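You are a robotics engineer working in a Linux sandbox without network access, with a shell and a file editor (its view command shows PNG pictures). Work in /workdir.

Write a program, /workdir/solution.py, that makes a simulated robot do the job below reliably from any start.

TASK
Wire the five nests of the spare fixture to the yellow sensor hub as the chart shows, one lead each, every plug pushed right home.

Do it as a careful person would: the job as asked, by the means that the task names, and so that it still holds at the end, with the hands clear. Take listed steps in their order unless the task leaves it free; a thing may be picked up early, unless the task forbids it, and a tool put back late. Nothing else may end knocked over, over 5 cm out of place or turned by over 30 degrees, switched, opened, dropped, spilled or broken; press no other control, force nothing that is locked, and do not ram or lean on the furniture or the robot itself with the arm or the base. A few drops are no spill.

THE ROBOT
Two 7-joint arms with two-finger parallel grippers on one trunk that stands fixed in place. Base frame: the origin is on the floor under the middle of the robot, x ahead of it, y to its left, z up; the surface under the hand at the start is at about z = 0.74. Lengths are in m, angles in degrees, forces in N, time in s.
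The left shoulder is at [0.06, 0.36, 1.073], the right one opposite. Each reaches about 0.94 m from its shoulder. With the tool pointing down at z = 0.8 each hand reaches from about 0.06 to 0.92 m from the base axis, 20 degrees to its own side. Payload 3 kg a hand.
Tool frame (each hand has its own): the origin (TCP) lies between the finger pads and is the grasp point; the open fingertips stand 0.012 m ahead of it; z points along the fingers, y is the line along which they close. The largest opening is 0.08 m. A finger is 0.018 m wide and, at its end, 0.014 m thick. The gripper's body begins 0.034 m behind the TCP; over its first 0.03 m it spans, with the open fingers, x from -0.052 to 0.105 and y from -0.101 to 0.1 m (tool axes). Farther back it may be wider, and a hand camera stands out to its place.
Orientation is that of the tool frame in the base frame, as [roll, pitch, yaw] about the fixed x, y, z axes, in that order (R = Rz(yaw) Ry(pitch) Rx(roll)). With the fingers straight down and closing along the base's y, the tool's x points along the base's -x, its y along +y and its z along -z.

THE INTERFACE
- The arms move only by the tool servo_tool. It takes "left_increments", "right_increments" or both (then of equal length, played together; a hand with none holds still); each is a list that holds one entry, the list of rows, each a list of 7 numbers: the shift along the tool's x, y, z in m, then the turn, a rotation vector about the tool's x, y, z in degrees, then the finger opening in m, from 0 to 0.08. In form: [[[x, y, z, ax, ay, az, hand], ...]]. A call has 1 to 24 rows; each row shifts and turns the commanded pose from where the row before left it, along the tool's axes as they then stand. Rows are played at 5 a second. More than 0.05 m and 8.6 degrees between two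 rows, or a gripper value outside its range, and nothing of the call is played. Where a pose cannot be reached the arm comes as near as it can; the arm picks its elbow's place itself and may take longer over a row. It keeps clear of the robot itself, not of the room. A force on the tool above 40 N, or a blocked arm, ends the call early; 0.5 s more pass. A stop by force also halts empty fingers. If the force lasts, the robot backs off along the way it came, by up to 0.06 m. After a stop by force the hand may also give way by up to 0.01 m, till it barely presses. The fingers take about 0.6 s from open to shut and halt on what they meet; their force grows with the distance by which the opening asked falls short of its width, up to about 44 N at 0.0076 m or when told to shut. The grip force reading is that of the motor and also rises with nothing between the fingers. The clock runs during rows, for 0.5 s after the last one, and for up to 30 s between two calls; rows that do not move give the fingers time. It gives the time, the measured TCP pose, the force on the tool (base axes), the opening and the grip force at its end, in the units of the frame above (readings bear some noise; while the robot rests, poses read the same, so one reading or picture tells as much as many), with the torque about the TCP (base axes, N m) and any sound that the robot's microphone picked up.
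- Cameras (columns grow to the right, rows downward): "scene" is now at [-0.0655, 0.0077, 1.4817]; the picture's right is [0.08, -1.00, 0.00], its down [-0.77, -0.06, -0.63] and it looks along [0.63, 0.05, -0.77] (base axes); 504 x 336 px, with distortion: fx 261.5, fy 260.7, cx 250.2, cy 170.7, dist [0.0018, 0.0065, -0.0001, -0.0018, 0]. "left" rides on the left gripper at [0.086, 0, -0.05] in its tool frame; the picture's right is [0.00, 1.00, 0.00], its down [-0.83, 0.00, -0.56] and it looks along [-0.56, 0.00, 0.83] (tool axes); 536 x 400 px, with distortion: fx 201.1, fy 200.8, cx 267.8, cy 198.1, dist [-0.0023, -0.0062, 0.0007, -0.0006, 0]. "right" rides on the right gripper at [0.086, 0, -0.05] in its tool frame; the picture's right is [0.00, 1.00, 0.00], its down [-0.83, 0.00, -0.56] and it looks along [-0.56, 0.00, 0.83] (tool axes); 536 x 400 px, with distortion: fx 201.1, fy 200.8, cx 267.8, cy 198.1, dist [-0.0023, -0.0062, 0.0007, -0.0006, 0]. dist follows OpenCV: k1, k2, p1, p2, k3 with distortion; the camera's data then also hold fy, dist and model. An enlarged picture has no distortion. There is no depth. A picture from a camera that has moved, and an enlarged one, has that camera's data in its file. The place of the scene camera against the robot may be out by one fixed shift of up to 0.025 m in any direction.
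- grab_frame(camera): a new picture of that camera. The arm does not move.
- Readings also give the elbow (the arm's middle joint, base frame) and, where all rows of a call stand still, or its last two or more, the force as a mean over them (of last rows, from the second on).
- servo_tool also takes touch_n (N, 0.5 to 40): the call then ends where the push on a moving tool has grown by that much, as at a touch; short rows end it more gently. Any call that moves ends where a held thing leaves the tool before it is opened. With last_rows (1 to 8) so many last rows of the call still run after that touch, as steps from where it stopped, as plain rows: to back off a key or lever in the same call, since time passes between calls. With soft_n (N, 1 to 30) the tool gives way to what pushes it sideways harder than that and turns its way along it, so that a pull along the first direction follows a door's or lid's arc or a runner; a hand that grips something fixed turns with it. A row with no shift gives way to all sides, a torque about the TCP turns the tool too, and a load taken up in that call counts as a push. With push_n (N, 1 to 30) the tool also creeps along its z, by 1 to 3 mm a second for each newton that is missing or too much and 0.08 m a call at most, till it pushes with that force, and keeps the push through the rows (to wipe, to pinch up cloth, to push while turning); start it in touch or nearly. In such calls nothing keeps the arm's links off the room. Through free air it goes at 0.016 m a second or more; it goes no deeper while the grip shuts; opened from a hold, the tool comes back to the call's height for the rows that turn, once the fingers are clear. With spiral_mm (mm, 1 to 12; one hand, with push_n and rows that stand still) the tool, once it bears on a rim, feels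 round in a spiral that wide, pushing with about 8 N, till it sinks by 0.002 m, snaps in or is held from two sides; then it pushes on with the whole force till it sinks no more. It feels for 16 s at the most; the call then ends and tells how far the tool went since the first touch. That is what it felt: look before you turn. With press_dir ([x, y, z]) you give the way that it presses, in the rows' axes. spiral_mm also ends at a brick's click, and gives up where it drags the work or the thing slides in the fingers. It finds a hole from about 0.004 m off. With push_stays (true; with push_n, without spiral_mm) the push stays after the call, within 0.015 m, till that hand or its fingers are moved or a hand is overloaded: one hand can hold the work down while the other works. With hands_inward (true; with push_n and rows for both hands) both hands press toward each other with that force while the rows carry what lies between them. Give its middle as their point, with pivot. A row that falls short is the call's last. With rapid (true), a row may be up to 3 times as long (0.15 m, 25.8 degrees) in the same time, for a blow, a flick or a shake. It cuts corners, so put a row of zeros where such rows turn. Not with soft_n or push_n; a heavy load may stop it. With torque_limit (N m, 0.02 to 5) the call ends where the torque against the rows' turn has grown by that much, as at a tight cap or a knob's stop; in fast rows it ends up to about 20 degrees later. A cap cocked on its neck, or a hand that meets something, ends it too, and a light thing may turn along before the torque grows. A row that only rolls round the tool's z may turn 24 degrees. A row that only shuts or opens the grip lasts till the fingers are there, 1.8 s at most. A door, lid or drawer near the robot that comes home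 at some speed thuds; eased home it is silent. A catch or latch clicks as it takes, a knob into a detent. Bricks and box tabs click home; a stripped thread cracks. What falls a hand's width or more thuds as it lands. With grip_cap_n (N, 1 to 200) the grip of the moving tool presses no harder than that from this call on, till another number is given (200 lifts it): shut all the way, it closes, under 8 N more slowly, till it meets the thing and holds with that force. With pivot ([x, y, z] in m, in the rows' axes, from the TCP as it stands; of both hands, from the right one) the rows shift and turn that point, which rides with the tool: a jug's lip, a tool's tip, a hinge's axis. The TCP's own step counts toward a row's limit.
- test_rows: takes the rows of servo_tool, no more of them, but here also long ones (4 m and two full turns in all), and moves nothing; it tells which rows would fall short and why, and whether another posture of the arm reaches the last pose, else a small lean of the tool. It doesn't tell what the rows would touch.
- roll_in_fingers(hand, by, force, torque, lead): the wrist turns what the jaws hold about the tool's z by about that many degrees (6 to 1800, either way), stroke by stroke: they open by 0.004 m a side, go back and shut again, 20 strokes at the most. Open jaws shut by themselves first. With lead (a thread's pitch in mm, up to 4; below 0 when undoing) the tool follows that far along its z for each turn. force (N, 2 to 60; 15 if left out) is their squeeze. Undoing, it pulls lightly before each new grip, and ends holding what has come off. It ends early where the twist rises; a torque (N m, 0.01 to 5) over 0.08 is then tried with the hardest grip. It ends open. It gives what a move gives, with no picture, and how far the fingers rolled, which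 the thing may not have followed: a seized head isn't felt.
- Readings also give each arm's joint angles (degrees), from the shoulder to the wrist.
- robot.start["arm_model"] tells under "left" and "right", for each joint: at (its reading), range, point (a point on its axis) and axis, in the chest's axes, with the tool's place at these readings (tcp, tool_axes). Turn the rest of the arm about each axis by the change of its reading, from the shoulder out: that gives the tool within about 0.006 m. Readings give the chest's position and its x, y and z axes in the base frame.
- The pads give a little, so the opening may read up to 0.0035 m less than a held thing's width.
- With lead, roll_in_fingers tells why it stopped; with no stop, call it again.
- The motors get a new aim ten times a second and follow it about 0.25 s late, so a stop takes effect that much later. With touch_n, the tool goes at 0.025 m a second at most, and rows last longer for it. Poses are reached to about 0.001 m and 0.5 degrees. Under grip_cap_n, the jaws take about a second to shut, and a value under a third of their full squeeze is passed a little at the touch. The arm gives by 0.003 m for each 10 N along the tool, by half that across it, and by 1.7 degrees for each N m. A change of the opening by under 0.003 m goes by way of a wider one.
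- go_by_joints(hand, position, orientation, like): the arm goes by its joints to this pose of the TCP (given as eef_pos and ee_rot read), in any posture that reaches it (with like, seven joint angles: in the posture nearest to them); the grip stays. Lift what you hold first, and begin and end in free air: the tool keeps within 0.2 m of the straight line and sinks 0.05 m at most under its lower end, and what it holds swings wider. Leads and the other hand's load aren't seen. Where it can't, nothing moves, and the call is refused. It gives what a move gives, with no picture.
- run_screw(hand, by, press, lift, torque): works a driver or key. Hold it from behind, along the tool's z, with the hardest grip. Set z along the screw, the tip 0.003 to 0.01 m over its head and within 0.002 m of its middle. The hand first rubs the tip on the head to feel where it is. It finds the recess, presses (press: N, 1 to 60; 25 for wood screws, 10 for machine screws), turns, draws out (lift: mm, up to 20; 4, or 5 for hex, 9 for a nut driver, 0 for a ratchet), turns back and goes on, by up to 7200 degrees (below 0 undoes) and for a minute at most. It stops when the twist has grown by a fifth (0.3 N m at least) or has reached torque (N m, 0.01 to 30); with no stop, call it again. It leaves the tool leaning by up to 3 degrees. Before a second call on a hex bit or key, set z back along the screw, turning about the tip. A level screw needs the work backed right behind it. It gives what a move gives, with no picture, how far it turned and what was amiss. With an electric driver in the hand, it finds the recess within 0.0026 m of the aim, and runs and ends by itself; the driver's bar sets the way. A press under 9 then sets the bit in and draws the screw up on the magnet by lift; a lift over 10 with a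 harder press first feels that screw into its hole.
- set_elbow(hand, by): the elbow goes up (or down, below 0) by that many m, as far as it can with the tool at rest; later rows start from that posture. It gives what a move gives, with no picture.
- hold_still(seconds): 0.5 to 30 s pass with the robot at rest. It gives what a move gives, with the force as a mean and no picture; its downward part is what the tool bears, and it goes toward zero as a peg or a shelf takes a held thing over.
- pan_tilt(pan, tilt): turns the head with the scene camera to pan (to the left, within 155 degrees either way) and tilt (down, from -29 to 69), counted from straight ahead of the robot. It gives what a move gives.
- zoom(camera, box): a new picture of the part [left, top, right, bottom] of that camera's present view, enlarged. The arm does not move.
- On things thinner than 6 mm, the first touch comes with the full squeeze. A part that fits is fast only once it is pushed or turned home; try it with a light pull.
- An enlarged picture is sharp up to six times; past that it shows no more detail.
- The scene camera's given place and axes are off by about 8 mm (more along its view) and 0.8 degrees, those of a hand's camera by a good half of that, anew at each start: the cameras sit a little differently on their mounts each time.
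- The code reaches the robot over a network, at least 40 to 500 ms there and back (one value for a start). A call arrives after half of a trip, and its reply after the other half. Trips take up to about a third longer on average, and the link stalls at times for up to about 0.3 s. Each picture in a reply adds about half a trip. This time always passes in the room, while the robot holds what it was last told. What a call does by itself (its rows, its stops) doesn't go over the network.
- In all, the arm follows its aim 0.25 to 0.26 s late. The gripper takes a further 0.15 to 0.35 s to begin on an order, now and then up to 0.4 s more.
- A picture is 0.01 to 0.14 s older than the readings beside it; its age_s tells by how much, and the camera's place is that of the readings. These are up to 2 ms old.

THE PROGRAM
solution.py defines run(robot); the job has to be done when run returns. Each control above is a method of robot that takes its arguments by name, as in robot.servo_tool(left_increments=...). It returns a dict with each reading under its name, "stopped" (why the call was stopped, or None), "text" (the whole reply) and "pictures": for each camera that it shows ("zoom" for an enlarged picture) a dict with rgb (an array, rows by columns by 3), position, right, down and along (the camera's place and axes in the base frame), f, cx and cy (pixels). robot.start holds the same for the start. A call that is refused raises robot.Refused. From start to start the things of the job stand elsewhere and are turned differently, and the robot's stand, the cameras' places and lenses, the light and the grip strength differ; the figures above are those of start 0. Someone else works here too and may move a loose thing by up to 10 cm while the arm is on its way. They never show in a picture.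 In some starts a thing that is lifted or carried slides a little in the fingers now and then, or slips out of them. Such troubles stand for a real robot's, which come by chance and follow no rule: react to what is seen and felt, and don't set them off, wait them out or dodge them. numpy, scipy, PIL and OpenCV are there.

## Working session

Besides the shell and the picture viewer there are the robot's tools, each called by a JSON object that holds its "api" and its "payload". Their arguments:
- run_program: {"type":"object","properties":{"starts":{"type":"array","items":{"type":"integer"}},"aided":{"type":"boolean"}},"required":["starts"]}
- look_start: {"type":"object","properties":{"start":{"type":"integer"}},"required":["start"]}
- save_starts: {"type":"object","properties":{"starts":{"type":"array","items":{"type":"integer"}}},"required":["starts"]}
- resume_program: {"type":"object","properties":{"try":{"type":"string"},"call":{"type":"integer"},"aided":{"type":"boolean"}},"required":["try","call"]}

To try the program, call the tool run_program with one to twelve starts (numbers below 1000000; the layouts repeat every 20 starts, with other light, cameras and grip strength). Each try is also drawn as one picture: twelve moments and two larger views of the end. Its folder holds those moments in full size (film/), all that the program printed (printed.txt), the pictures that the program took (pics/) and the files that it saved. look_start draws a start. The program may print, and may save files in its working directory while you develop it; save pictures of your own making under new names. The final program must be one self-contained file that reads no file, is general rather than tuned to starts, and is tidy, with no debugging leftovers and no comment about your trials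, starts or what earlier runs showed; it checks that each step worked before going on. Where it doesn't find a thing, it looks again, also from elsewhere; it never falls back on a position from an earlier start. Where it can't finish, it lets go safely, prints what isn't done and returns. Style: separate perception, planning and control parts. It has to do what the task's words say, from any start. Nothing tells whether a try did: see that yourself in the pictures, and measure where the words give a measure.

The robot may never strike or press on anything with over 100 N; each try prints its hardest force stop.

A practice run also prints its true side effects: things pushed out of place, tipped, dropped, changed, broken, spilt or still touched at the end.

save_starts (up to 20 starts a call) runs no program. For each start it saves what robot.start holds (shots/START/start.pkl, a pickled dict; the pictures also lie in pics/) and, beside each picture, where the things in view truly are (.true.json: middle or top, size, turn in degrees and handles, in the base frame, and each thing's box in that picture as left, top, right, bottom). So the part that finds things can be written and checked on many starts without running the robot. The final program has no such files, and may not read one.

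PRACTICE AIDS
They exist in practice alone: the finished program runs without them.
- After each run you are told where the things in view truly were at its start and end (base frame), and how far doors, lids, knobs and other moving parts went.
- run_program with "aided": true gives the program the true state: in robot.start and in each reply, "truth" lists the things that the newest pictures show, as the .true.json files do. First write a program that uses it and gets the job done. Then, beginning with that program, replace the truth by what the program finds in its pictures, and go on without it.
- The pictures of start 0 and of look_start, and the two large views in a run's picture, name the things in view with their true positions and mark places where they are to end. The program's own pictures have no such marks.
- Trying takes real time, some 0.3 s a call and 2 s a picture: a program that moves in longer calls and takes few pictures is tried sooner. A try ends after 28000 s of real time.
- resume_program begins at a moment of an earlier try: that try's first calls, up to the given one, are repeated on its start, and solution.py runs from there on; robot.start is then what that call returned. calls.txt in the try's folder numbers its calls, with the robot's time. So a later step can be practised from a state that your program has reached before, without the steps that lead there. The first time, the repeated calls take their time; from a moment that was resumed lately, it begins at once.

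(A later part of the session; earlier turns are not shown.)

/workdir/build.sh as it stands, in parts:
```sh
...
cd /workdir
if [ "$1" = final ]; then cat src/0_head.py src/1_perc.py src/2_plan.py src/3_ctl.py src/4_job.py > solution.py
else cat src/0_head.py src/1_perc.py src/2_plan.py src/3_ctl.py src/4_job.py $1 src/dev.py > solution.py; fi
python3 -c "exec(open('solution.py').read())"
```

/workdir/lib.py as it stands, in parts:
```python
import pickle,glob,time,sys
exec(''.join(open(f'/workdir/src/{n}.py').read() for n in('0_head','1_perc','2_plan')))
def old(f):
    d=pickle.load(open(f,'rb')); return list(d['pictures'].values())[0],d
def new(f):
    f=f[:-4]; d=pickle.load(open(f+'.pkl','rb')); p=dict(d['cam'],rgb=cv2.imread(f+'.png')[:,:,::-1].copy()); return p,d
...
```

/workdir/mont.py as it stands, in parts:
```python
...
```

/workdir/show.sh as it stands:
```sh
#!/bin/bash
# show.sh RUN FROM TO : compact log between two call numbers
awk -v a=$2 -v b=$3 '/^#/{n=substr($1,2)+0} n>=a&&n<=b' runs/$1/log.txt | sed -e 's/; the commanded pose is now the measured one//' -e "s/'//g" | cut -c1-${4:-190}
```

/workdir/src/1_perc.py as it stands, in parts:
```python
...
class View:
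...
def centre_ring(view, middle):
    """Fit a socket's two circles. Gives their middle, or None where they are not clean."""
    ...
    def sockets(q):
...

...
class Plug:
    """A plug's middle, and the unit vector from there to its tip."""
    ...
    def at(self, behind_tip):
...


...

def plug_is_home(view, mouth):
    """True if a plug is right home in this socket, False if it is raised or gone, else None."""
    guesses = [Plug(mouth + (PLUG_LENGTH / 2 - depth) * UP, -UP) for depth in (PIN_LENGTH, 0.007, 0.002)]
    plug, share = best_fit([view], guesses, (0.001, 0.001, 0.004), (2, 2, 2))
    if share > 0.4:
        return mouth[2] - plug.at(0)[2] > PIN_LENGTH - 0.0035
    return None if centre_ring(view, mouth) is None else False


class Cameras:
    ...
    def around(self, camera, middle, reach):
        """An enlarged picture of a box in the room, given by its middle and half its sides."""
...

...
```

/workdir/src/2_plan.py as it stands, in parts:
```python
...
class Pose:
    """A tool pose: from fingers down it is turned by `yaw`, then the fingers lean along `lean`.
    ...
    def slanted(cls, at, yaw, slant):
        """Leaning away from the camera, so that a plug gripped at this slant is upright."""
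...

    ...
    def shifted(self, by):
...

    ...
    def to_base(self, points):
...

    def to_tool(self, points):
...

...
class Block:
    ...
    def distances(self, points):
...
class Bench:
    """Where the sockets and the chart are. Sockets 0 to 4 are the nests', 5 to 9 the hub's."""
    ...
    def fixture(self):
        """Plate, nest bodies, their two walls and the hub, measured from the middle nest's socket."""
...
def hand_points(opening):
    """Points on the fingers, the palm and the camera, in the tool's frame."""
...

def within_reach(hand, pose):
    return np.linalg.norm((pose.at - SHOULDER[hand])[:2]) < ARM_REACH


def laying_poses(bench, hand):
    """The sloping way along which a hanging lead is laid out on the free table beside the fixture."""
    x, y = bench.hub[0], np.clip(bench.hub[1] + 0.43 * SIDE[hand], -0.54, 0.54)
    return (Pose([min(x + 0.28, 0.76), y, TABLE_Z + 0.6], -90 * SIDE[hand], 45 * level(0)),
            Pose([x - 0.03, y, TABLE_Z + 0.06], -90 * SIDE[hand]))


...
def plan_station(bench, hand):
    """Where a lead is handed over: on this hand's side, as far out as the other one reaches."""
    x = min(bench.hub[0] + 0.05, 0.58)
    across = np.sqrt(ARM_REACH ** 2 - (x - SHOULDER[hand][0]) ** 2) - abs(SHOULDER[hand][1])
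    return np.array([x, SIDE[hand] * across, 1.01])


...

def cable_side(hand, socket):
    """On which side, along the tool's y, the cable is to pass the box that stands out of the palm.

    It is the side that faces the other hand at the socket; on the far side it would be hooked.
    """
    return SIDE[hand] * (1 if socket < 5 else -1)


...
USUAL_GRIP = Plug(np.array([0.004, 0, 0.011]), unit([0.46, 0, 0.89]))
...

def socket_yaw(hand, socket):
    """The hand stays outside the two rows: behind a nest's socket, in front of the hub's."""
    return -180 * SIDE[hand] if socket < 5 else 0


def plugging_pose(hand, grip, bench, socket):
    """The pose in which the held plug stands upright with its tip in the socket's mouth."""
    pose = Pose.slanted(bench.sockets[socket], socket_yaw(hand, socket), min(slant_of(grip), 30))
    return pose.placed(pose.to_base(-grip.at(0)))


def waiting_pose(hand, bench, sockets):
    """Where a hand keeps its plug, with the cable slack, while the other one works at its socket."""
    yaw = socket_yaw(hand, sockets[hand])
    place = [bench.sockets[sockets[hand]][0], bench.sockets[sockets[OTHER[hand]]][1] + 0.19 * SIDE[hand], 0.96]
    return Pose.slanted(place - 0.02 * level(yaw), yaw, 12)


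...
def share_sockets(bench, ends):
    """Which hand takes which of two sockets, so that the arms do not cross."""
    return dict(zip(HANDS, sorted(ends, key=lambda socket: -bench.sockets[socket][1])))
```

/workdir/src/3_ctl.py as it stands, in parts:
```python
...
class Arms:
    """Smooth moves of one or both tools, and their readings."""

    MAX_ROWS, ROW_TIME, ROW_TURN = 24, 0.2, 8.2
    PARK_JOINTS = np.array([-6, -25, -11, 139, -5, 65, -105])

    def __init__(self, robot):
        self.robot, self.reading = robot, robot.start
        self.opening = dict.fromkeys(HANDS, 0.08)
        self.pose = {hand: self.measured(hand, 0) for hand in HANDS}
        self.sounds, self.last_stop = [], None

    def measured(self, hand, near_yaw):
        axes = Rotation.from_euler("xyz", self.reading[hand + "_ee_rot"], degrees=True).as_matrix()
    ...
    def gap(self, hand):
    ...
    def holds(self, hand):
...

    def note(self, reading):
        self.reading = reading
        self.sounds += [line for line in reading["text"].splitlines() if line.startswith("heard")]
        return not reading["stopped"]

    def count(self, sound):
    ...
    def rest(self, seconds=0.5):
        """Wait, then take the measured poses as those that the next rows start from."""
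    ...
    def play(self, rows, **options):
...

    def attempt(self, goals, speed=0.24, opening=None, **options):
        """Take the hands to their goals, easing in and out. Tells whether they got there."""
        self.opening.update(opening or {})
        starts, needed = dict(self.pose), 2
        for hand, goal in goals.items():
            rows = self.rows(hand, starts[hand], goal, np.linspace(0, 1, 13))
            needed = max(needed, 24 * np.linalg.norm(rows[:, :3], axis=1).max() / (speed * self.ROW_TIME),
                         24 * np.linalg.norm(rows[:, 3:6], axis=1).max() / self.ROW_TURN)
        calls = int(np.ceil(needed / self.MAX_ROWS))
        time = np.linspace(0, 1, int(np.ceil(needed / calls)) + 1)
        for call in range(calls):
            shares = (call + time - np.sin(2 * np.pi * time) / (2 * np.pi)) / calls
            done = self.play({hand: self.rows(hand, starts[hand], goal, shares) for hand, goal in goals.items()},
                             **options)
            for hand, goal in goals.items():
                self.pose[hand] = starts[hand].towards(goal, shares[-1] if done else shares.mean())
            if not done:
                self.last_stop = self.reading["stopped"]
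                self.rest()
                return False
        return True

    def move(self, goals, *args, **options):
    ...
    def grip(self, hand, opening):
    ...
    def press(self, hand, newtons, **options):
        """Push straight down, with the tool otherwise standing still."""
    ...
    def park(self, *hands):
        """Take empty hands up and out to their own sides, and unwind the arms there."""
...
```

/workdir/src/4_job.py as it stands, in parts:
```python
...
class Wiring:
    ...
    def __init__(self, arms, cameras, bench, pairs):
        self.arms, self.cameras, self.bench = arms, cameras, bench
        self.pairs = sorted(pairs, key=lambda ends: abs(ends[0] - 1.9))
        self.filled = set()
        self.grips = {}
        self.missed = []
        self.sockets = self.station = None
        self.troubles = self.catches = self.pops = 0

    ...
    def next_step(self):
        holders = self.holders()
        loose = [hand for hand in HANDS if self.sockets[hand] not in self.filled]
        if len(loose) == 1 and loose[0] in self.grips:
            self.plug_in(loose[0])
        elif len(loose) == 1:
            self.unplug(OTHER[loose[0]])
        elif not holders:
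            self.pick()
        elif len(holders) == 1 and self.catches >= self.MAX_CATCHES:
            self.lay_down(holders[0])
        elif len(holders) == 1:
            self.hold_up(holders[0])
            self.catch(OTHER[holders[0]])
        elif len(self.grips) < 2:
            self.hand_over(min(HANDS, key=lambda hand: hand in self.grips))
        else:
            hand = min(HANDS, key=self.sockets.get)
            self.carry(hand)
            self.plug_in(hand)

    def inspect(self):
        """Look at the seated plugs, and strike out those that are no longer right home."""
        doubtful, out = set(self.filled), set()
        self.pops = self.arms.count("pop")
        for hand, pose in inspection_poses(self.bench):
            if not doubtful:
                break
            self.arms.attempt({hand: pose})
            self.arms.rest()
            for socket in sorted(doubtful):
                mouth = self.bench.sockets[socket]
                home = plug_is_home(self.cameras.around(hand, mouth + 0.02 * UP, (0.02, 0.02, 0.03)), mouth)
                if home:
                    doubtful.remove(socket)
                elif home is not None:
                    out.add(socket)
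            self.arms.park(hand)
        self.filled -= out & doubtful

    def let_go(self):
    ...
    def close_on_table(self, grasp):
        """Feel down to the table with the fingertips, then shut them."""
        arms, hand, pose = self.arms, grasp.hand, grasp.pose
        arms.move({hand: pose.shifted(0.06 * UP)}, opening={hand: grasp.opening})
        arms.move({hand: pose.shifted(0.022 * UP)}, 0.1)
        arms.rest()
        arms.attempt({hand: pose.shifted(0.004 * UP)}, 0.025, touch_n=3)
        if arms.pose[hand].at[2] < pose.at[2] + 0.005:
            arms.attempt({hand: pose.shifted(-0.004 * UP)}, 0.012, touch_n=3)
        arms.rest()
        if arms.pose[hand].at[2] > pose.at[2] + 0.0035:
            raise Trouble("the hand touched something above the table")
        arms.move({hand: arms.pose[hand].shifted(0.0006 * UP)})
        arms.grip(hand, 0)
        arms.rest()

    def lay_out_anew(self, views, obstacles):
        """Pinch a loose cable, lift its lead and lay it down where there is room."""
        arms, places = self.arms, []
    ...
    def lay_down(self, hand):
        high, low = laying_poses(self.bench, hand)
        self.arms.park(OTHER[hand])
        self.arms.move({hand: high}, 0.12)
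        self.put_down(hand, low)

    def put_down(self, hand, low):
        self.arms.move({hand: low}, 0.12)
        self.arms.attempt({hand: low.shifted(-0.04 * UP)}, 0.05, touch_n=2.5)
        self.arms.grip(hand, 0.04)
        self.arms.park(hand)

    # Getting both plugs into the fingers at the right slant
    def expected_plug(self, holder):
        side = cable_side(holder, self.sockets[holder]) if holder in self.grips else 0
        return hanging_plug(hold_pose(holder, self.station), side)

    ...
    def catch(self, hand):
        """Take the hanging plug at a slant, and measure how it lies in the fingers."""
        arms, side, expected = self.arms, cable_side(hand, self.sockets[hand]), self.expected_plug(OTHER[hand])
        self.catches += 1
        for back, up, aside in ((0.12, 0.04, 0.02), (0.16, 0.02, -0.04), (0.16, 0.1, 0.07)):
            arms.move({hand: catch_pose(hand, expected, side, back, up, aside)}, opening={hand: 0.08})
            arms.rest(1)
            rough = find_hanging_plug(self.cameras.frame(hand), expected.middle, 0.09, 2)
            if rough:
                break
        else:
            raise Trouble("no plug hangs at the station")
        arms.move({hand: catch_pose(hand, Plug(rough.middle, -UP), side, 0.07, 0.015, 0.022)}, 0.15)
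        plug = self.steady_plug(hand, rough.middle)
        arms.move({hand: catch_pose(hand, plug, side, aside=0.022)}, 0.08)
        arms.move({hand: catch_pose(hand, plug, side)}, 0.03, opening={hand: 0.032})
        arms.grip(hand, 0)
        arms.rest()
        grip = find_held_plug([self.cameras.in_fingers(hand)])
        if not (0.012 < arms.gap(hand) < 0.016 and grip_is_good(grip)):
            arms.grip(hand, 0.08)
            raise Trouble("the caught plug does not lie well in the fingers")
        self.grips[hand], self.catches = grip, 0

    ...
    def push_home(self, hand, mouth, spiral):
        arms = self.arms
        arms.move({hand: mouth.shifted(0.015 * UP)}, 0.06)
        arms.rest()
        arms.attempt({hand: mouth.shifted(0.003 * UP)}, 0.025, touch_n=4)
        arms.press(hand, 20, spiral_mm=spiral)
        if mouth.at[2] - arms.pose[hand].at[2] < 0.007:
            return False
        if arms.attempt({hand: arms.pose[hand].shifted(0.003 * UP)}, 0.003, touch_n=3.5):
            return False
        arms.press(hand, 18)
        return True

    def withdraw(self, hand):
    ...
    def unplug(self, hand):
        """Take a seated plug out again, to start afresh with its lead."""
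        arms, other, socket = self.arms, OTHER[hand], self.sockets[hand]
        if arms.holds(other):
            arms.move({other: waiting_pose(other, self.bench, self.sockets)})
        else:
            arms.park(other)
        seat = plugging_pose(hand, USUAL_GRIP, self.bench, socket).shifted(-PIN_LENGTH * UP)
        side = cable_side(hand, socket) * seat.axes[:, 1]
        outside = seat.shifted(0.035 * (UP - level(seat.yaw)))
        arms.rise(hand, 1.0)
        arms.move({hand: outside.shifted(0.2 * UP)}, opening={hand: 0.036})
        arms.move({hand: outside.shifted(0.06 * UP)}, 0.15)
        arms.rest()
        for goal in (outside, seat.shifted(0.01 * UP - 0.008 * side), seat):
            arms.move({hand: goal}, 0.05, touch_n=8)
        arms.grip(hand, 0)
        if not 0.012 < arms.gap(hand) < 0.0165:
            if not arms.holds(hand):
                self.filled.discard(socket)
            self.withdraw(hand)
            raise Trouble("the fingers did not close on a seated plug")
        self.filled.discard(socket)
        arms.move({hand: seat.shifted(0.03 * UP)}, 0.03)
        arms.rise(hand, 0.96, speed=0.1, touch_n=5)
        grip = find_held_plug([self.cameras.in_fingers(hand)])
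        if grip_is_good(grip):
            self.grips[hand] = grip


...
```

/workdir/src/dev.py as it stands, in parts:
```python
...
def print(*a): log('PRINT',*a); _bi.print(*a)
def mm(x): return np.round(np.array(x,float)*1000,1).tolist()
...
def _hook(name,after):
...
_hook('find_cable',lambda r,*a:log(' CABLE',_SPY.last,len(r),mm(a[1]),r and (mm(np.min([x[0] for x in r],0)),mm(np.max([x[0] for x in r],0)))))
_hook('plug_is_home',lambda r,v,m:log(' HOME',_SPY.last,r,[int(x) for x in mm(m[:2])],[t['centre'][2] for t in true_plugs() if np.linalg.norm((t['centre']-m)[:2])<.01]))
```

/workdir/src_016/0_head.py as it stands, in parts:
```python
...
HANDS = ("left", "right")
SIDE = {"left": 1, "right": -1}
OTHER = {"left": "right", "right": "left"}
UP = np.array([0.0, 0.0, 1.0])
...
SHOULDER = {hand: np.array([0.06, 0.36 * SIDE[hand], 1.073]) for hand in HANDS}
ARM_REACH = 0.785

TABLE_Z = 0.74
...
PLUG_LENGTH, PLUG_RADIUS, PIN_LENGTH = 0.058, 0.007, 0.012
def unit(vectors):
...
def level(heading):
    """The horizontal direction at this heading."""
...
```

View /workdir/tmp/m.png

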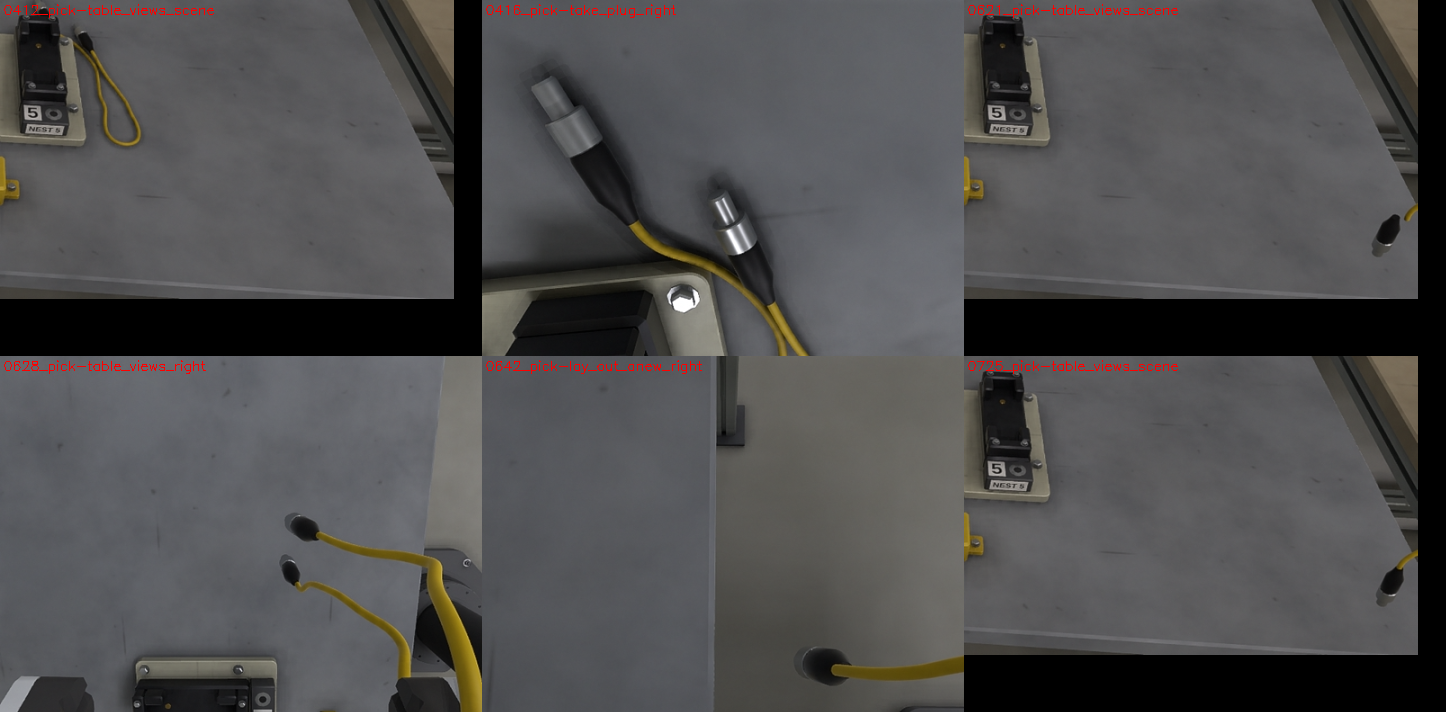

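```bash
cd /workdir; ./show.sh 020_start22 572 622 200 | sed -e 's/ J\[[^]]*\]//g' | grep -v "table_views" | cut -c1-150; grep -c thud runs/020_start22/log.txt;  P=runs/020_start22/p; python3 mont.py 3 0.8 $P/0573*png $P/0580*png $P/0584*png $P/0591*png $P/0624*png $P/0632*png; python3 - <<'E'
from lib import *
for n in('0628','0632','0635'):
    p,d=new(glob.glob(f'runs/020_start22/p/{n}*png')[0]); st=d['state']; h='right'
    R=Rotation.from_euler('xyz',st[h+'_ee_rot'],degrees=True).as_matrix(); o=np.array(st[h+'_eef_pos'])
    for l in d['truth']:
        if l['name']=='sensor lead' and l['centre'][2]>.85 and l['centre'][1]<-.2: print(n,np.round((np.array(l['corners'])-o)@R*1000).tolist())
E
```

```text
 LYING 0580 0 of 0 []
 LYING 0580 2 of 2 [[793, -233] h15 err[0.7, 1.6, -1.1], [842, -184] h15 err[0.8, 1.9, -1.1]]
#582 t1264.4 pick/lay_out_anew  R12 [652,-343,975] F[0,1,0] g80.2
#585 t1270.0 pick/lay_out_anew  R15 [599,-314,976] F[-1,0,0] g80.2
#588 t1275.5 pick/lay_out_anew  R15 [652,-314,976] F[1,1,-1] g80.2
#589 t1279.3 pick/lay_out_anew  R15 [703,-314,977] F[1,0,0] g80.2
#592 t1285.2 pick/lay_out_anew  R17 [652,-197,967] F[0,-1,0] g80.2
 CABLE 0594 77 [651.7, -284.0, 740.0] ([606.2, -285.4, 744.3], [718.2, -245.3, 744.9])
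#595 t1291.2 pick/lay_out_anew  R12 [607,-272,1000] F[0,0,-1] g22.4
#596 t1293.5 pick/lay_out_anew/close_on_table  R8 [606,-272,812] F[0,0,0] g22.4
#597 t1295.2 pick/lay_out_anew/close_on_table  R4 [607,-271,775] F[0,0,0] g22.4
#599 t1298.8 pick/lay_out_anew/close_on_table {touch_n: 3} R8 [606,-271,755] F[0,0,1] g22.4
#600 t1300.7 pick/lay_out_anew/close_on_table {touch_n: 3} R7 [607,-272,752] F[0,0,0] g22.4
   TEXT stopped in row 5 (right hand): touch
#603 t1304.5 pick/lay_out_anew/close_on_table  R2 [607,-272,752] F[0,0,-1] g22.4
#604 t1306.1 pick/lay_out_anew/close_on_table/grip  R3 [606,-272,752] F[0,1,0] g3.8
#606 t1312.7 pick/lay_out_anew/lift {touch_n: 5} R11 [606,-272,852] F[0,0,0] g3.6
#607 t1323.0 pick/lay_out_anew/lift {touch_n: 5} R22 [602,-272,1066] F[0,0,-1] g3.6
#608 t1333.3 pick/lay_out_anew/lift {touch_n: 5} R22 [600,-272,1280] F[-1,0,-2] g3.6
#609 t1334.6 pick/lay_out_anew/lay_down/park  L2 [450,500,1100] F[1,0,1] g79.9
#610 t1339.2 pick/lay_out_anew/lay_down  R19 [759,-411,1340] F[0,0,-1] g3.6
#611 t1343.4 pick/lay_out_anew/lay_down/put_down  R17 [674,-410,1160] F[0,1,0] g3.6
#612 t1347.6 pick/lay_out_anew/lay_down/put_down  R17 [589,-409,979] F[1,0,0] g3.6
#613 t1351.9 pick/lay_out_anew/lay_down/put_down  R17 [503,-409,800] F[-1,0,1] g3.6
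#614 t1354.9 pick/lay_out_anew/lay_down/put_down {touch_n: 2.5} R9 [502,-408,759] F[0,-1,0] g3.6
#615 t1356.7 pick/lay_out_anew/lay_down/put_down/grip  R3 [503,-408,760] F[0,0,1] g39.5
#616 t1359.9 pick/lay_out_anew/lay_down/put_down/park/rise  R12 [502,-410,1029] F[0,0,-1] g39.5
#617 t1362.0 pick/lay_out_anew/lay_down/put_down/park  R6 [450,-499,1097] F[0,0,0] g79.6
#619 t1364.4 pick/park  L2 [450,500,1100] F[-1,0,0] g79.9 R2 [450,-501,1101] F[0,0,0] g79.6
 LYING 0621 8 of 0 [[676, 241] h86 err[58.5, 46.8, -43.1], [689, 248] h138 err[70.8, 53.5, -43.0], [703, 232] h99 err[85.0, 36.9, -43.0], [702, 211] h
 LYING 0621 0 of 0 []
0
0628 [[2.0, 73.0, 69.0], [-30.0, 47.0, 141.0], [-105.0, 47.0, 183.0], [-39.0, 71.0, 63.0]]
0632 [[-26.0, 73.0, 68.0], [15.0, 73.0, 70.0], [-0.0, 47.0, 147.0], [-64.0, 53.0, 195.0]]
0635 [[15.0, 74.0, 64.0], [-3.0, 49.0, 147.0], [-19.0, 49.0, 3.0], [-23.0, 73.0, 68.0]]
```

View /workdir/tmp/m.png

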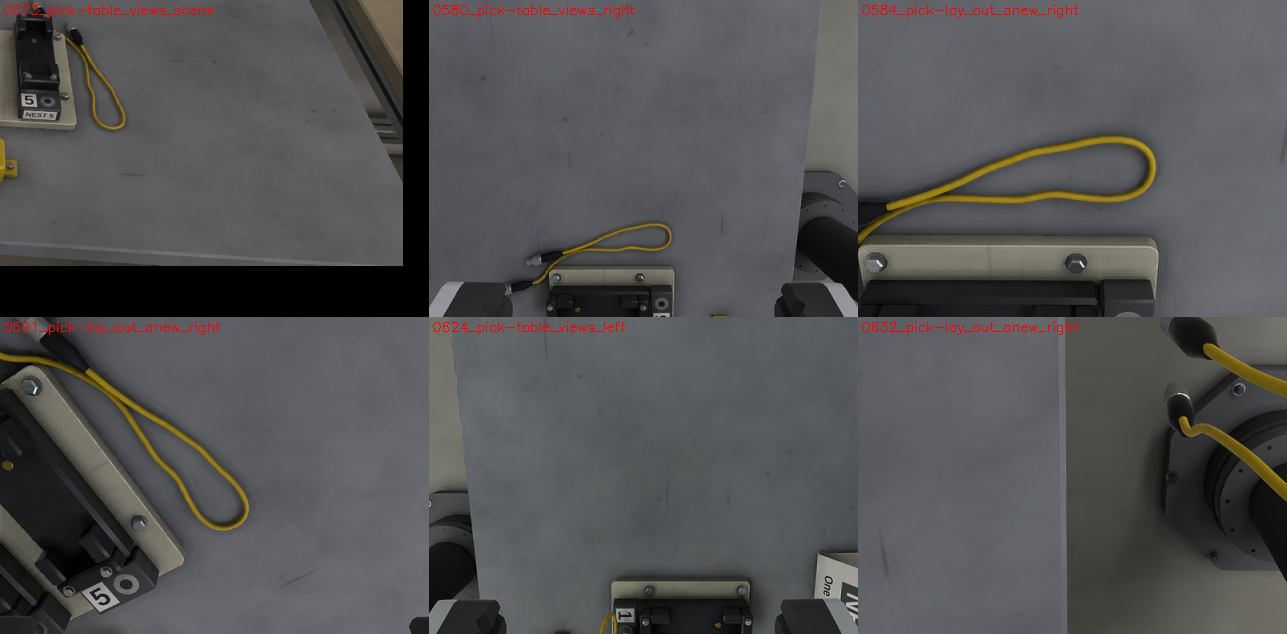

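```bash
cd /workdir; for s in 31 37; do grep -B7 "PRINT.*\(no plug hangs\|not to be seen\)" runs/020_start$s/log.txt | grep "HANG\|PRINT" | sed -e "s/'//g" | cut -c1-170 | head -24; echo; done; for s in 21 22 28 38 39; do grep -B4 "PRINT.*\(not lie well\|not to be seen\)" runs/020_start$s/log.txt | grep "HELD\|catch/grip\|HANG" | sed -e "s/'//g" -e 's/ J\[[^]]*\]//g' | cut -c1-150 | sed "s/^/$s /"; done
```

```text
 HANG 0149 None [([0.551, -0.144, 1.042], 7)]
 HANG 0152 None [([0.594, -0.16, 1.023], 12)]
 HANG 0155 None [([0.595, -0.155, 1.025], 13)]
PRINT nest 3 to hub E: no plug hangs at the station
 HANG 0337 None [([0.577, -0.249, 0.924], 21)]
 HANG 0340 None [([0.59, -0.226, 0.924], 18)]
 HANG 0343 None [([0.569, -0.242, 0.923], 22)]
PRINT nest 3 to hub E: no plug hangs at the station
 HANG 0481 None [([0.563, -0.146, 1.046], 16)]
 HANG 0484 None []
 HANG 0487 None []
PRINT nest 3 to hub E: no plug hangs at the station
 HANG 0491 None [([0.56, -0.145, 1.059], 7)]
 HANG 0494 None []
 HANG 0497 None []
PRINT nest 3 to hub E: no plug hangs at the station
 HANG 0501 [601.7, -205.4, 1101.3] err[43.6, -60.3, 40.4] ax[-0.1, 0.08] exp[566.7, -281.2, 1055.5] 
 HANG 0504 None [([0.607, -0.111, 1.081], 5)]
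 HANG 0506 None [([0.607, -0.111, 1.081], 5)]
 HANG 0508 None [([0.607, -0.111, 1.081], 5)]
 HANG 0510 None [([0.607, -0.111, 1.081], 5)]
PRINT nest 3 to hub E: the hanging plug is not to be seen from close by

 HANG 0550 [560.6, -163.7, 1041.1] err[2.0, -1.9, -3.8] ax[0.38, -0.12] exp[566.7, -281.2, 1055.5] 
 HANG 0553 None [([0.605, -0.302, 1.031], 41)]
 HANG 0555 None [([0.565, -0.238, 1.023], 30)]
 HANG 0557 None [([0.593, -0.277, 1.026], 37)]
 HANG 0559 None [([0.543, -0.216, 1.026], 26)]
PRINT nest 3 to hub E: the hanging plug is not to be seen from close by
 HANG 0563 [566.1, -260.9, 1017.8] err[18.5, -23.8, -9.1] ax[0.41, 0.12] exp[566.7, -281.2, 1055.5] 
 HANG 0566 [549.9, -237.0, 1026.9] err[-4.7, -5.3, 1.1] ax[0.4, -0.28] 
 HANG 0568 None [([0.599, -0.229, 1.023], 34)]
 HANG 0570 None [([0.613, -0.231, 1.023], 36)]
 HANG 0572 None [([0.605, -0.233, 1.023], 35)]
 HANG 0574 None [([0.599, -0.235, 1.023], 35)]
PRINT nest 3 to hub E: the hanging plug is not to be seen from close by
 HANG 0860 None [([0.561, -0.152, 1.048], 29)]
 HANG 0863 None [([0.557, -0.222, 1.021], 29)]
 HANG 0866 None [([0.541, -0.208, 1.025], 26)]
PRINT nest 3 to hub E: no plug hangs at the station
 HANG 0937 None [([0.56, -0.148, 1.046], 29)]
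 HANG 0940 None [([0.569, -0.305, 1.029], 38)]
 HANG 0943 None [([0.597, -0.307, 1.029], 42)]
PRINT nest 3 to hub E: no plug hangs at the station
 HANG 0947 None [([0.545, -0.216, 1.022], 27)]
 HANG 0950 None [([0.572, -0.262, 1.022], 34)]
 HANG 0953 None [([0.629, -0.215, 1.021], 38)]

21 #205 t446.1 catch/grip  R3 [544,-217,1057] F[0,2,0] g14.2
21  HELD 0207 right [13.8, 1.7, 9.3] slant 39.7 tilt 16 true [13.1, 0.8, 9.4] tilt 16
21 #208 t450.2 catch/grip  R3 [544,-217,1057] F[-1,0,0] g79.8
22 #102 t217.9 catch/grip  R3 [527,-218,1071] F[-1,0,0] g13.5
22  HELD 0104 right [-9.4, 0.2, 15.4] slant 26.7 tilt 2 true [-8.9, -0.3, 15.3] tilt 3
22 #105 t221.9 catch/grip  R3 [527,-218,1071] F[0,1,0] g79.3
28  HANG 0801 None [([0.545, -0.21, 0.985], 16)]
28  HANG 0803 None [([0.548, -0.207, 0.985], 16)]
28  HANG 0805 None [([0.535, -0.205, 0.986], 14)]
28  HANG 0807 None [([0.535, -0.205, 0.986], 14)]
28  HANG 0836 None [([0.567, -0.215, 1.018], 36)]
28  HANG 0838 None [([0.567, -0.215, 1.018], 36)]
28  HANG 0840 None [([0.567, -0.215, 1.018], 36)]
28  HANG 0842 None [([0.567, -0.215, 1.018], 36)]
28 #860 t1698.6 catch/grip  R3 [527,-260,1024] F[0,0,1] g13.2
28  HELD 0862 right [16.6, 0.9, 8.7] slant 35.7 tilt 24 true [18.0, -0.6, 8.8] tilt 23
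28 #863 t1702.1 catch/grip  R3 [527,-260,1024] F[0,0,0] g79.8
38 #98 t187.0 catch/grip  L3 [531,289,1035] F[1,0,0] g0.0
38  HELD 0100 left [13.4, -0.1, -1.4] slant 4.9 tilt 19 true [-20.4, -1.7, 19.3] tilt 14
38 #101 t190.1 catch/grip  L3 [531,289,1035] F[0,0,0] g79.3
39 #332 t723.4 catch/grip  L3 [566,216,1021] F[-1,0,0] g0.0
39  HELD 0334 left [14.5, -0.3, 7.3] slant 50.7 tilt 25 true [-21.8, 2.6, 23.1] tilt 2
39 #335 t727.1 catch/grip  L3 [566,216,1021] F[1,0,0] g79.7
```

```bash
cd /workdir; ./show.sh 020_start31 138 157 200 | sed -e 's/ J\[[^]]*\]//g' | cut -c1-150;  ./show.sh 020_start38 86 99 200 | sed -e 's/ J\[[^]]*\]//g' | cut -c1-150; ./show.sh 020_start39 320 332 200 | sed -e 's/ J\[[^]]*\]//g' | cut -c1-150; ./show.sh 020_start21 193 205 200 | sed -e 's/ J\[[^]]*\]//g' | cut -c1-150; ./show.sh 020_start22 90 102 200 | sed -e 's/ J\[[^]]*\]//g' | cut -c1-150; python3 mont.py 3 0.85 runs/020_start31/p/0149*png runs/020_start31/p/0152*png runs/020_start31/p/0337*png runs/020_start37/p/0940*png runs/020_start28/p/0805*png runs/020_start28/p/0838*png
```

```text
#138 t331.5 plug_in/rise  L6 [612,-131,912] F[0,0,0] g14.5
   TEXT left hand out of reach, approached as far as the arm can: row 4 (row 4: the arm is stretched; short by 0.021 m and 0.0 degrees)
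PRINT nest 3 to hub E: the plug does not go home
#140 t338.0 hand_over  L20 [597,-114,1060] F[0,0,0] g14.5 R20 [547,-343,1139] F[0,0,0] g14.2
#141 t343.0 hand_over  L20 [582,-98,1208] F[1,0,-1] g14.5 R20 [580,-358,1210] F[0,0,0] g14.2
#142 t348.4 hand_over  L22 [568,-281,1078] F[0,0,0] g14.5 R22 [605,-197,1439] F[-1,0,-1] g14.2
#143 t350.4 hand_over/grip  L3 [568,-281,1078] F[1,-1,0] g26.0
#145 t355.6 hand_over/grip  L3 [568,-281,1078] F[0,0,0] g80.1
#147 t360.2 catch  L11 [525,-166,1107] F[1,1,0] g80.1
 HANG 0149 None [([0.551, -0.144, 1.042], 7)]
#150 t365.1 catch  L4 [579,-116,1088] F[0,1,0] g80.1
 HANG 0152 None [([0.594, -0.16, 1.023], 12)]
#153 t370.4 catch  L6 [470,-135,1167] F[-1,-1,0] g80.1
 HANG 0155 None [([0.595, -0.155, 1.025], 13)]
PRINT nest 3 to hub E: no plug hangs at the station
#157 t376.3 catch  L4 [526,-165,1106] F[1,0,0] g80.1
 HANG 0159 [579.7, -255.4, 1016.9] err[3.5, 4.6, -2.1] ax[-0.21, 0.01] exp[566.7, -281.2, 1055.5] 
#87 t174.2 catch  L5 [486,367,1056] F[0,0,0] g79.9
 HANG 0089 [526.7, 294.8, 1025.3] err[0.5, 2.0, 0.3] ax[-0.18, 0.24] 
 HANG 0091 [527.2, 293.2, 1025.2] err[-2.0, 8.5, 0.3] ax[-0.18, 0.25] 
 HANG 0093 [529.8, 289.5, 1023.9] err[0.6, -2.2, -1.0] ax[-0.23, 0.37] 
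 HANG 0095 [528.9, 291.7, 1024.5] err[-0.3, 1.0, -0.4] ax[-0.21, 0.32] 
#96 t182.9 catch  L11 [509,286,1035] F[0,0,-1] g79.9
#97 t185.5 catch  L8 [531,289,1035] F[0,0,0] g31.6
#98 t187.0 catch/grip  L3 [531,289,1035] F[1,0,0] g0.0
 HELD 0100 left [13.4, -0.1, -1.4] slant 4.9 tilt 19 true [-20.4, -1.7, 19.3] tilt 14
#320 t706.1 catch  L11 [528,328,1106] F[0,0,0] g80.0
 HANG 0322 [569.5, 197.0, 1001.0] err[4.5, -17.9, -7.0] ax[-0.02, 0.04] exp[529.9, 205.8, 1055.5] 
#323 t710.9 catch  L8 [579,271,1028] F[0,1,-1] g80.0
 HANG 0325 [565.5, 214.5, 1008.7] err[0.5, -0.5, 0.7] ax[-0.04, 0.03] 
 HANG 0327 [565.5, 214.6, 1008.6] err[0.5, -0.3, 0.6] ax[-0.04, 0.03] 
 HANG 0329 [565.5, 214.6, 1008.6] err[0.5, -0.3, 0.6] ax[-0.04, 0.03] 
#330 t718.5 catch  L7 [587,219,1020] F[-1,0,0] g80.0
#331 t721.6 catch  L8 [566,216,1021] F[0,0,1] g32.0
#332 t723.4 catch/grip  L3 [566,216,1021] F[-1,0,0] g0.0
 HELD 0334 left [14.5, -0.3, 7.3] slant 50.7 tilt 25 true [-21.8, 2.6, 23.1] tilt 2
#193 t429.5 catch  R11 [479,-328,1108] F[1,0,0] g79.8
 HANG 0195 [544.4, -208.1, 1044.2] err[5.1, 12.0, -1.8] ax[-0.25, 0.04] exp[520.0, -213.1, 1055.5] 
#196 t433.5 catch  R5 [511,-274,1070] F[0,0,0] g79.8
 HANG 0198 [540.9, -216.1, 1046.5] err[0.6, 3.9, 0.5] ax[-0.28, 0.01] 
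 HANG 0200 [540.8, -216.2, 1046.6] err[0.6, 3.8, 0.6] ax[-0.28, 0.01] 
 HANG 0202 [540.9, -216.1, 1046.6] err[0.6, 3.9, 0.6] ax[-0.28, 0.01] 
#203 t441.2 catch  R8 [522,-213,1058] F[0,0,0] g79.8
#204 t444.4 catch  R8 [544,-217,1057] F[0,0,0] g31.6
#205 t446.1 catch/grip  R3 [544,-217,1057] F[0,2,0] g14.2
 HELD 0207 right [13.8, 1.7, 9.3] slant 39.7 tilt 16 true [13.1, 0.8, 9.4] tilt 16
#100 t213.1 catch  R10 [548,-222,1071] F[0,0,0] g79.9
#101 t216.1 catch  R8 [527,-218,1071] F[0,0,0] g32.1
#102 t217.9 catch/grip  R3 [527,-218,1071] F[-1,0,0] g13.5
 HELD 0104 right [-9.4, 0.2, 15.4] slant 26.7 tilt 2 true [-8.9, -0.3, 15.3] tilt 3
```

View /workdir/tmp/m.png

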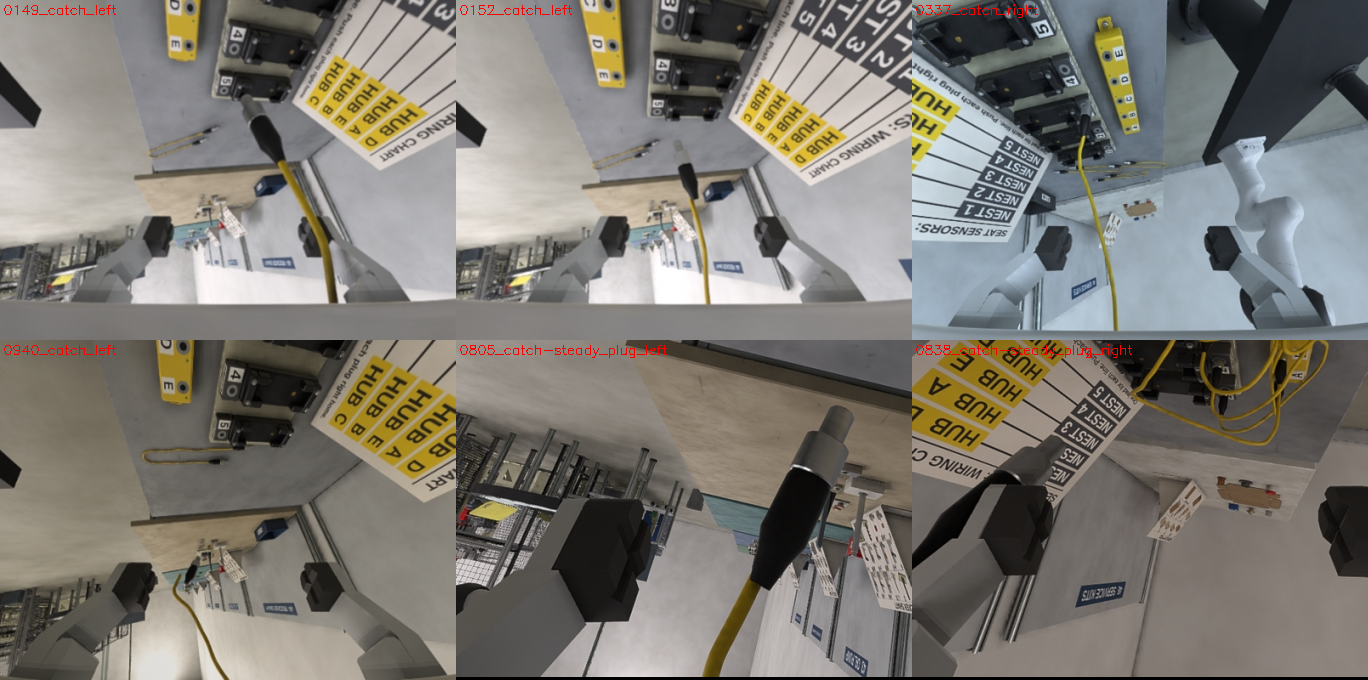

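```bash
cd /workdir; cp -r src src_020; python3 - <<'E'
def sub(p,*pairs):
    s=open(p).read()
    for a,b in pairs:
        assert s.count(a)==1,(p,a,s.count(a))
        s=s.replace(a,b)
    open(p,'w').write(s)
sub('src/2_plan.py',
('''def within_reach(hand, pose):
    return np.linalg.norm((pose.at - SHOULDER[hand])[:2]) < ARM_REACH
''','''def within_reach(hand, pose):
    """Whether the elbow is still a little bent in this pose."""
    x, y, z = pose.to_tool(SHOULDER[hand])
    return np.hypot(np.hypot(x, y) - WRIST_ASIDE, z + WRIST_BEHIND) < ARM_LENGTH - 0.011
'''),
('''    across = np.sqrt(ARM_REACH ** 2 - (x''','''    across = np.sqrt(0.785 ** 2 - (x'''),
('''def cable_side(hand, socket):''','''def cable_side(hand, bench, socket):'''),
('''    return SIDE[hand] * (1 if socket < 5 else -1)''','''    return SIDE[hand] * (1 if socket_yaw(hand, bench, socket) else -1)'''),
('''def socket_yaw(hand, socket):
    """The hand stays outside the two rows: behind a nest's socket, in front of the hub's."""
    return -180 * SIDE[hand] if socket < 5 else 0
''','''def socket_yaw(hand, bench, socket):
    """The hand stays outside the two rows, behind a nest or before the hub, if it reaches that far."""
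    behind = Pose.slanted(bench.sockets[socket] + 0.18 * UP, -180 * SIDE[hand], 30)
    return behind.yaw if socket < 5 and within_reach(hand, behind) else 0
'''),
('socket_yaw(hand, socket), min(','socket_yaw(hand, bench, socket), min('),
('''    yaw = socket_yaw(hand, sockets[hand])
    place = [bench.sockets[sockets[hand]][0], bench.sockets[sockets[OTHER[hand]]][1] + 0.19 * SIDE[hand], 0.96]''',
'''    yaw = socket_yaw(hand, bench, sockets[hand])
    place = [bench.sockets[sockets[hand]][0], bench.sockets[sockets[OTHER[hand]]][1] + 0.21 * SIDE[hand], 0.95]'''),
('''    return dict(zip(HANDS, sorted(ends, key=lambda socket: -bench.sockets[socket][1])))
''','''    return dict(zip(HANDS, sorted(ends, key=lambda socket: -bench.sockets[socket][1])))


def wiring_order(bench, pairs):
    """First the nests that must be reached across the hub, then the others from the middle outward."""
    def rank(ends):
        yaws = [socket_yaw(hand, bench, socket) for hand, socket in share_sockets(bench, ends).items()]
        return any(yaws), abs(ends[0] - 1.9)

    return sorted(pairs, key=rank)
'''),
('''    return (Pose([min(x + 0.28, 0.76), y, TABLE_Z + 0.6], -90 * SIDE[hand], 45 * level(0)),
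            Pose([x - 0.03, y, TABLE_Z + 0.06], -90 * SIDE[hand]))''',
'''    return (Pose([min(x + 0.28, 0.76), y, TABLE_Z + 0.6], -90 * SIDE[hand], 45 * level(0)),
            Pose([x + 0.07, y, TABLE_Z + 0.06], -90 * SIDE[hand]),
            Pose([x - 0.04, y, TABLE_Z + 0.06], -90 * SIDE[hand]))'''),
)
sub('src/0_head.py',('ARM_REACH = 0.785\n','ARM_LENGTH, WRIST_BEHIND, WRIST_ASIDE = 0.719, 0.207, 0.088\n'))
sub('src/1_perc.py',
('''def plug_is_home(view, mouth):
    """True if a plug is right home in this socket, False if it is raised or gone, else None."""''',
'''def socket_state(view, mouth):
    """"home" or "raised" for a plug in this socket, "empty" for none, or None if it is hidden."""'''.replace('""""home"','"""Whether a plug is "home"').replace(' for a plug in this socket, "empty" for none, or None if it is hidden.',' in this socket or it is "empty"; None if it is hidden.')),
('''        return mouth[2] - plug.at(0)[2] > PIN_LENGTH - 0.0035
    return None if centre_ring(view, mouth) is None else False''',
'''        return "home" if mouth[2] - plug.at(0)[2] > PIN_LENGTH - 0.0025 else "raised"
    return None if centre_ring(view, mouth) is None else "empty"'''))
sub('src/3_ctl.py',
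('''    MAX_ROWS, ROW_TIME, ROW_TURN = 24, 0.2, 8.2
''','''    MAX_ROWS, ROW_TIME, ROW_TURN = 24, 0.2, 8.2
    FELL_SHORT = "out of reach"
'''),
('''    def note(self, reading):
        self.reading = reading
''','''    def note(self, reading):
        """Keep a reply. Gives why its call ended early, or None."""
        self.reading = reading
'''),
('''        return not reading["stopped"]
''','''        return reading["stopped"] or (self.FELL_SHORT if self.FELL_SHORT in reading["text"] else None)
'''),
('''    def attempt(self, goals, speed=0.24, opening=None, **options):
        """Take the hands to their goals, easing in and out. Tells whether they got there."""
        self.opening.update(opening or {})
        starts''','''    def glide(self, goals, speed, **options):
        """Move toward the goals, easing in and out. Gives why the move ended early, or None."""
        starts'''),
('''            done = self.play(''','''            stop = self.play('''),
('''shares[-1] if done else shares.mean())
            if not done:
                self.last_stop = self.reading["stopped"]
                self.rest()
                return False
        return True
''','''shares.mean() if stop else shares[-1])
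            if stop:
                self.rest()
                return stop
        return None

    def attempt(self, goals, speed=0.24, opening=None, **options):
        """Take the hands to their goals, in up to three goes if an arm lags. Tells whether they got there."""
        self.opening.update(opening or {})
        for _ in range(3):
            self.last_stop = self.glide(goals, speed, **options)
            if self.last_stop != self.FELL_SHORT:
                break
        return not self.last_stop
'''))
sub('src/4_job.py',
('''        self.pairs = sorted(pairs, key=lambda ends: abs(ends[0] - 1.9))
        self.filled = set()
''','''        self.pairs = wiring_order(bench, pairs)
        self.filled, self.raised = set(), set()
'''),
('''        if len(loose) == 1 and loose[0] in self.grips:
''','''        raised = [hand for hand in HANDS if self.sockets[hand] in self.raised]
        if raised:
            self.unplug(raised[0])
        elif len(loose) == 1 and loose[0] in self.grips:
'''),
('''        doubtful, out = set(self.filled), set()
''','''        doubtful, faults = set(self.filled), {}
'''),
('''                home = plug_is_home(self.cameras.around(hand, mouth + 0.02 * UP, (0.02, 0.02, 0.03)), mouth)
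                if home:
                    doubtful.remove(socket)
                elif home is not None:
                    out.add(socket)
            self.arms.park(hand)
        self.filled -= out & doubtful
''','''                state = socket_state(self.cameras.around(hand, mouth + 0.02 * UP, (0.02, 0.02, 0.03)), mouth)
                if state == "home":
                    doubtful.remove(socket)
                elif state:
                    faults[socket] = state
            self.arms.park(hand)
        self.filled -= doubtful.intersection(faults)
        self.raised |= {socket for socket in doubtful if faults.get(socket) == "raised"}
'''),
('''        if arms.pose[hand].at[2] > pose.at[2] + 0.0035:''','''        if arms.pose[hand].at[2] > pose.at[2] + 0.0058:'''),
('''        if arms.pose[hand].at[2] < pose.at[2] + 0.005:''','''        if arms.pose[hand].at[2] < pose.at[2] + 0.006:'''),
('''        high, low = laying_poses(self.bench, hand)
        self.arms.park(OTHER[hand])
        self.arms.move({hand: high}, 0.12)
        self.put_down(hand, low)
''','''        *way, low = laying_poses(self.bench, hand)
        self.arms.park(OTHER[hand])
        for pose in way:
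            self.arms.move({hand: pose}, 0.12)
        self.put_down(hand, low)
'''),
('''        self.arms.move({hand: low}, 0.12)
        self.arms.attempt({hand: low.shifted(-0.04 * UP)}, 0.05, touch_n=2.5)
        self.arms.grip(hand, 0.04)
        self.arms.park(hand)
''','''        """Let go just over the table. The fingers open only as they rise, so that no loop gets behind them."""
        arms = self.arms
        arms.move({hand: low}, 0.12)
        arms.attempt({hand: low.shifted(-0.04 * UP)}, 0.05, touch_n=2.5)
        arms.attempt({hand: low}, 0.04, opening={hand: arms.gap(hand) + 0.012})
        arms.park(hand)
'''),
('cable_side(holder, self.sockets[holder])','cable_side(holder, self.bench, self.sockets[holder])'),
('''        arms, side, expected = self.arms, cable_side(hand, self.sockets[hand]), self.expected_plug(OTHER[hand])
''','''        arms, side = self.arms, cable_side(hand, self.bench, self.sockets[hand])
        expected = self.expected_plug(OTHER[hand])
'''),
('''        arms = self.arms
        arms.move({hand: mouth.shifted(0.015 * UP)}, 0.06)
        arms.rest()
        arms.attempt({hand: mouth.shifted(0.003 * UP)}, 0.025, touch_n=4)
        arms.press(hand, 20, spiral_mm=spiral)
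        if mouth.at[2] - arms.pose[hand].at[2] < 0.007:
            return False
        if arms.attempt({hand: arms.pose[hand].shifted(0.003 * UP)}, 0.003, touch_n=3.5):
            return False
        arms.press(hand, 18)
        return True
''','''        """Press till the latch snaps. Tells whether the plug is in and withstands a light pull."""
        arms, snaps = self.arms, self.arms.count("snap")

        def depth():
            return mouth.at[2] - arms.pose[hand].at[2]

        arms.move({hand: mouth.shifted(0.015 * UP)}, 0.06)
        for height in (0.005, 0.003):
            arms.rest()
            arms.attempt({hand: mouth.shifted(height * UP)}, 0.025, touch_n=4)
        arms.press(hand, 22, spiral_mm=spiral)
        if arms.count("snap") == snaps and depth() > 0.003:
            arms.attempt({hand: mouth.shifted(-depth() * UP)}, 0.01, touch_n=8)
            arms.press(hand, 30)
        if depth() < (0.007 if arms.count("snap") > snaps else PIN_LENGTH + 0.001):
            return False
        if arms.attempt({hand: arms.pose[hand].shifted(0.003 * UP)}, 0.003, touch_n=3.5):
            return False
        arms.press(hand, 18)
        return True
'''),
('cable_side(hand, socket) * seat','cable_side(hand, self.bench, socket) * seat'),
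('''        """Take a seated plug out again, to start afresh with its lead."""''','''        """Take a plug out of its socket again, to start afresh with it."""'''),
('''        arms.grip(hand, 0)
        if not 0.012 < arms.gap(hand) < 0.0165:
            if not arms.holds(hand):
''','''        arms.grip(hand, 0)
        self.raised.discard(socket)
        if not 0.012 < arms.gap(hand) < 0.0165:
            if not arms.holds(hand):
'''),
)
s=open('src/dev.py').read().replace("_hook('plug_is_home'","_hook('socket_state'"); open('src/dev.py','w').write(s)
E
grep -n "def socket_state" -A2 src/1_perc.py; ./build.sh; python3 - <<'E'
from lib import *
for x,y in[(518,10),(568,-40),(618,10),(618,-40),(568,-90),(618,-140),(668,10),(568,10),(568,-140),(518,-40),(618,-90),(518,-140),(668,-90),(668,-140),(668,-40)]:
    x/=1000;y/=1000
    S=np.array([[x,y+.093*(2-i),.774] for i in range(5)]+[[x-.085,y+.01+.054*(2-i),.774] for i in range(5)])
    B=Bench(S,np.array([[x+.25,y+.2,.74],[x+.25,y-.2,.74]]))
    o=wiring_order(B,[(0,8),(1,5),(2,9),(3,6),(4,7)])
    print(x,y,[(e[0]+1,'front' if not any(socket_yaw(h,B,s) for h,s in share_sockets(B,e).items()) else '') for e in o])
for grip in(USUAL_GRIP,Plug(np.array([-.002,0,.016]),unit([.33,0,.94])),Plug(np.array([.007,0,.008]),unit([.5,0,.86])),Plug(np.array([-.004,0,.008]),unit([.5,0,.86]))):
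    P=plugging_pose('left',grip,B,2).shifted(-.012*UP); print(P.yaw,[mm(b.distances(P.to_base(hand_points(.028))).min()) for b in B.fixture()])
E
```

```text
466:def socket_state(view, mouth):
467-    """Whether a plug is "home" or "raised" in this socket or it is "empty"; None if it is hidden."""
468-    guesses = [Plug(mouth + (PLUG_LENGTH / 2 - depth) * UP, -UP) for depth in (PIN_LENGTH, 0.007, 0.002)]
0.518 0.01 [(3, ''), (2, ''), (4, ''), (1, ''), (5, '')]
0.568 -0.04 [(3, ''), (2, ''), (4, ''), (1, ''), (5, '')]
0.618 0.01 [(2, 'front'), (3, ''), (4, ''), (1, ''), (5, '')]
0.618 -0.04 [(3, ''), (2, ''), (4, ''), (1, ''), (5, '')]
0.568 -0.09 [(3, ''), (2, ''), (4, ''), (1, ''), (5, '')]
0.618 -0.14 [(3, 'front'), (2, ''), (4, ''), (1, ''), (5, '')]
0.668 0.01 [(3, 'front'), (2, 'front'), (4, ''), (1, ''), (5, '')]
0.568 0.01 [(3, ''), (2, ''), (4, ''), (1, ''), (5, '')]
0.568 -0.14 [(3, 'front'), (2, ''), (4, ''), (1, ''), (5, '')]
0.518 -0.04 [(3, ''), (2, ''), (4, ''), (1, ''), (5, '')]
0.618 -0.09 [(3, 'front'), (2, ''), (4, ''), (1, ''), (5, '')]
0.518 -0.14 [(3, ''), (2, ''), (4, ''), (1, ''), (5, '')]
0.668 -0.09 [(3, 'front'), (2, 'front'), (4, ''), (1, ''), (5, '')]
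0.668 -0.14 [(3, 'front'), (2, ''), (4, ''), (1, ''), (5, '')]
0.668 -0.04 [(3, 'front'), (2, 'front'), (4, ''), (1, ''), (5, '')]
0 [36.8, 12.8, 8.0, 98.9, 26.7, 53.7]
0 [40.1, 16.1, 14.7, 95.7, 44.0, 64.3]
0 [35.5, 11.5, 4.1, 98.3, 20.6, 47.6]
0 [30.0, 6.0, 13.6, 107.8, 15.1, 42.1]
```

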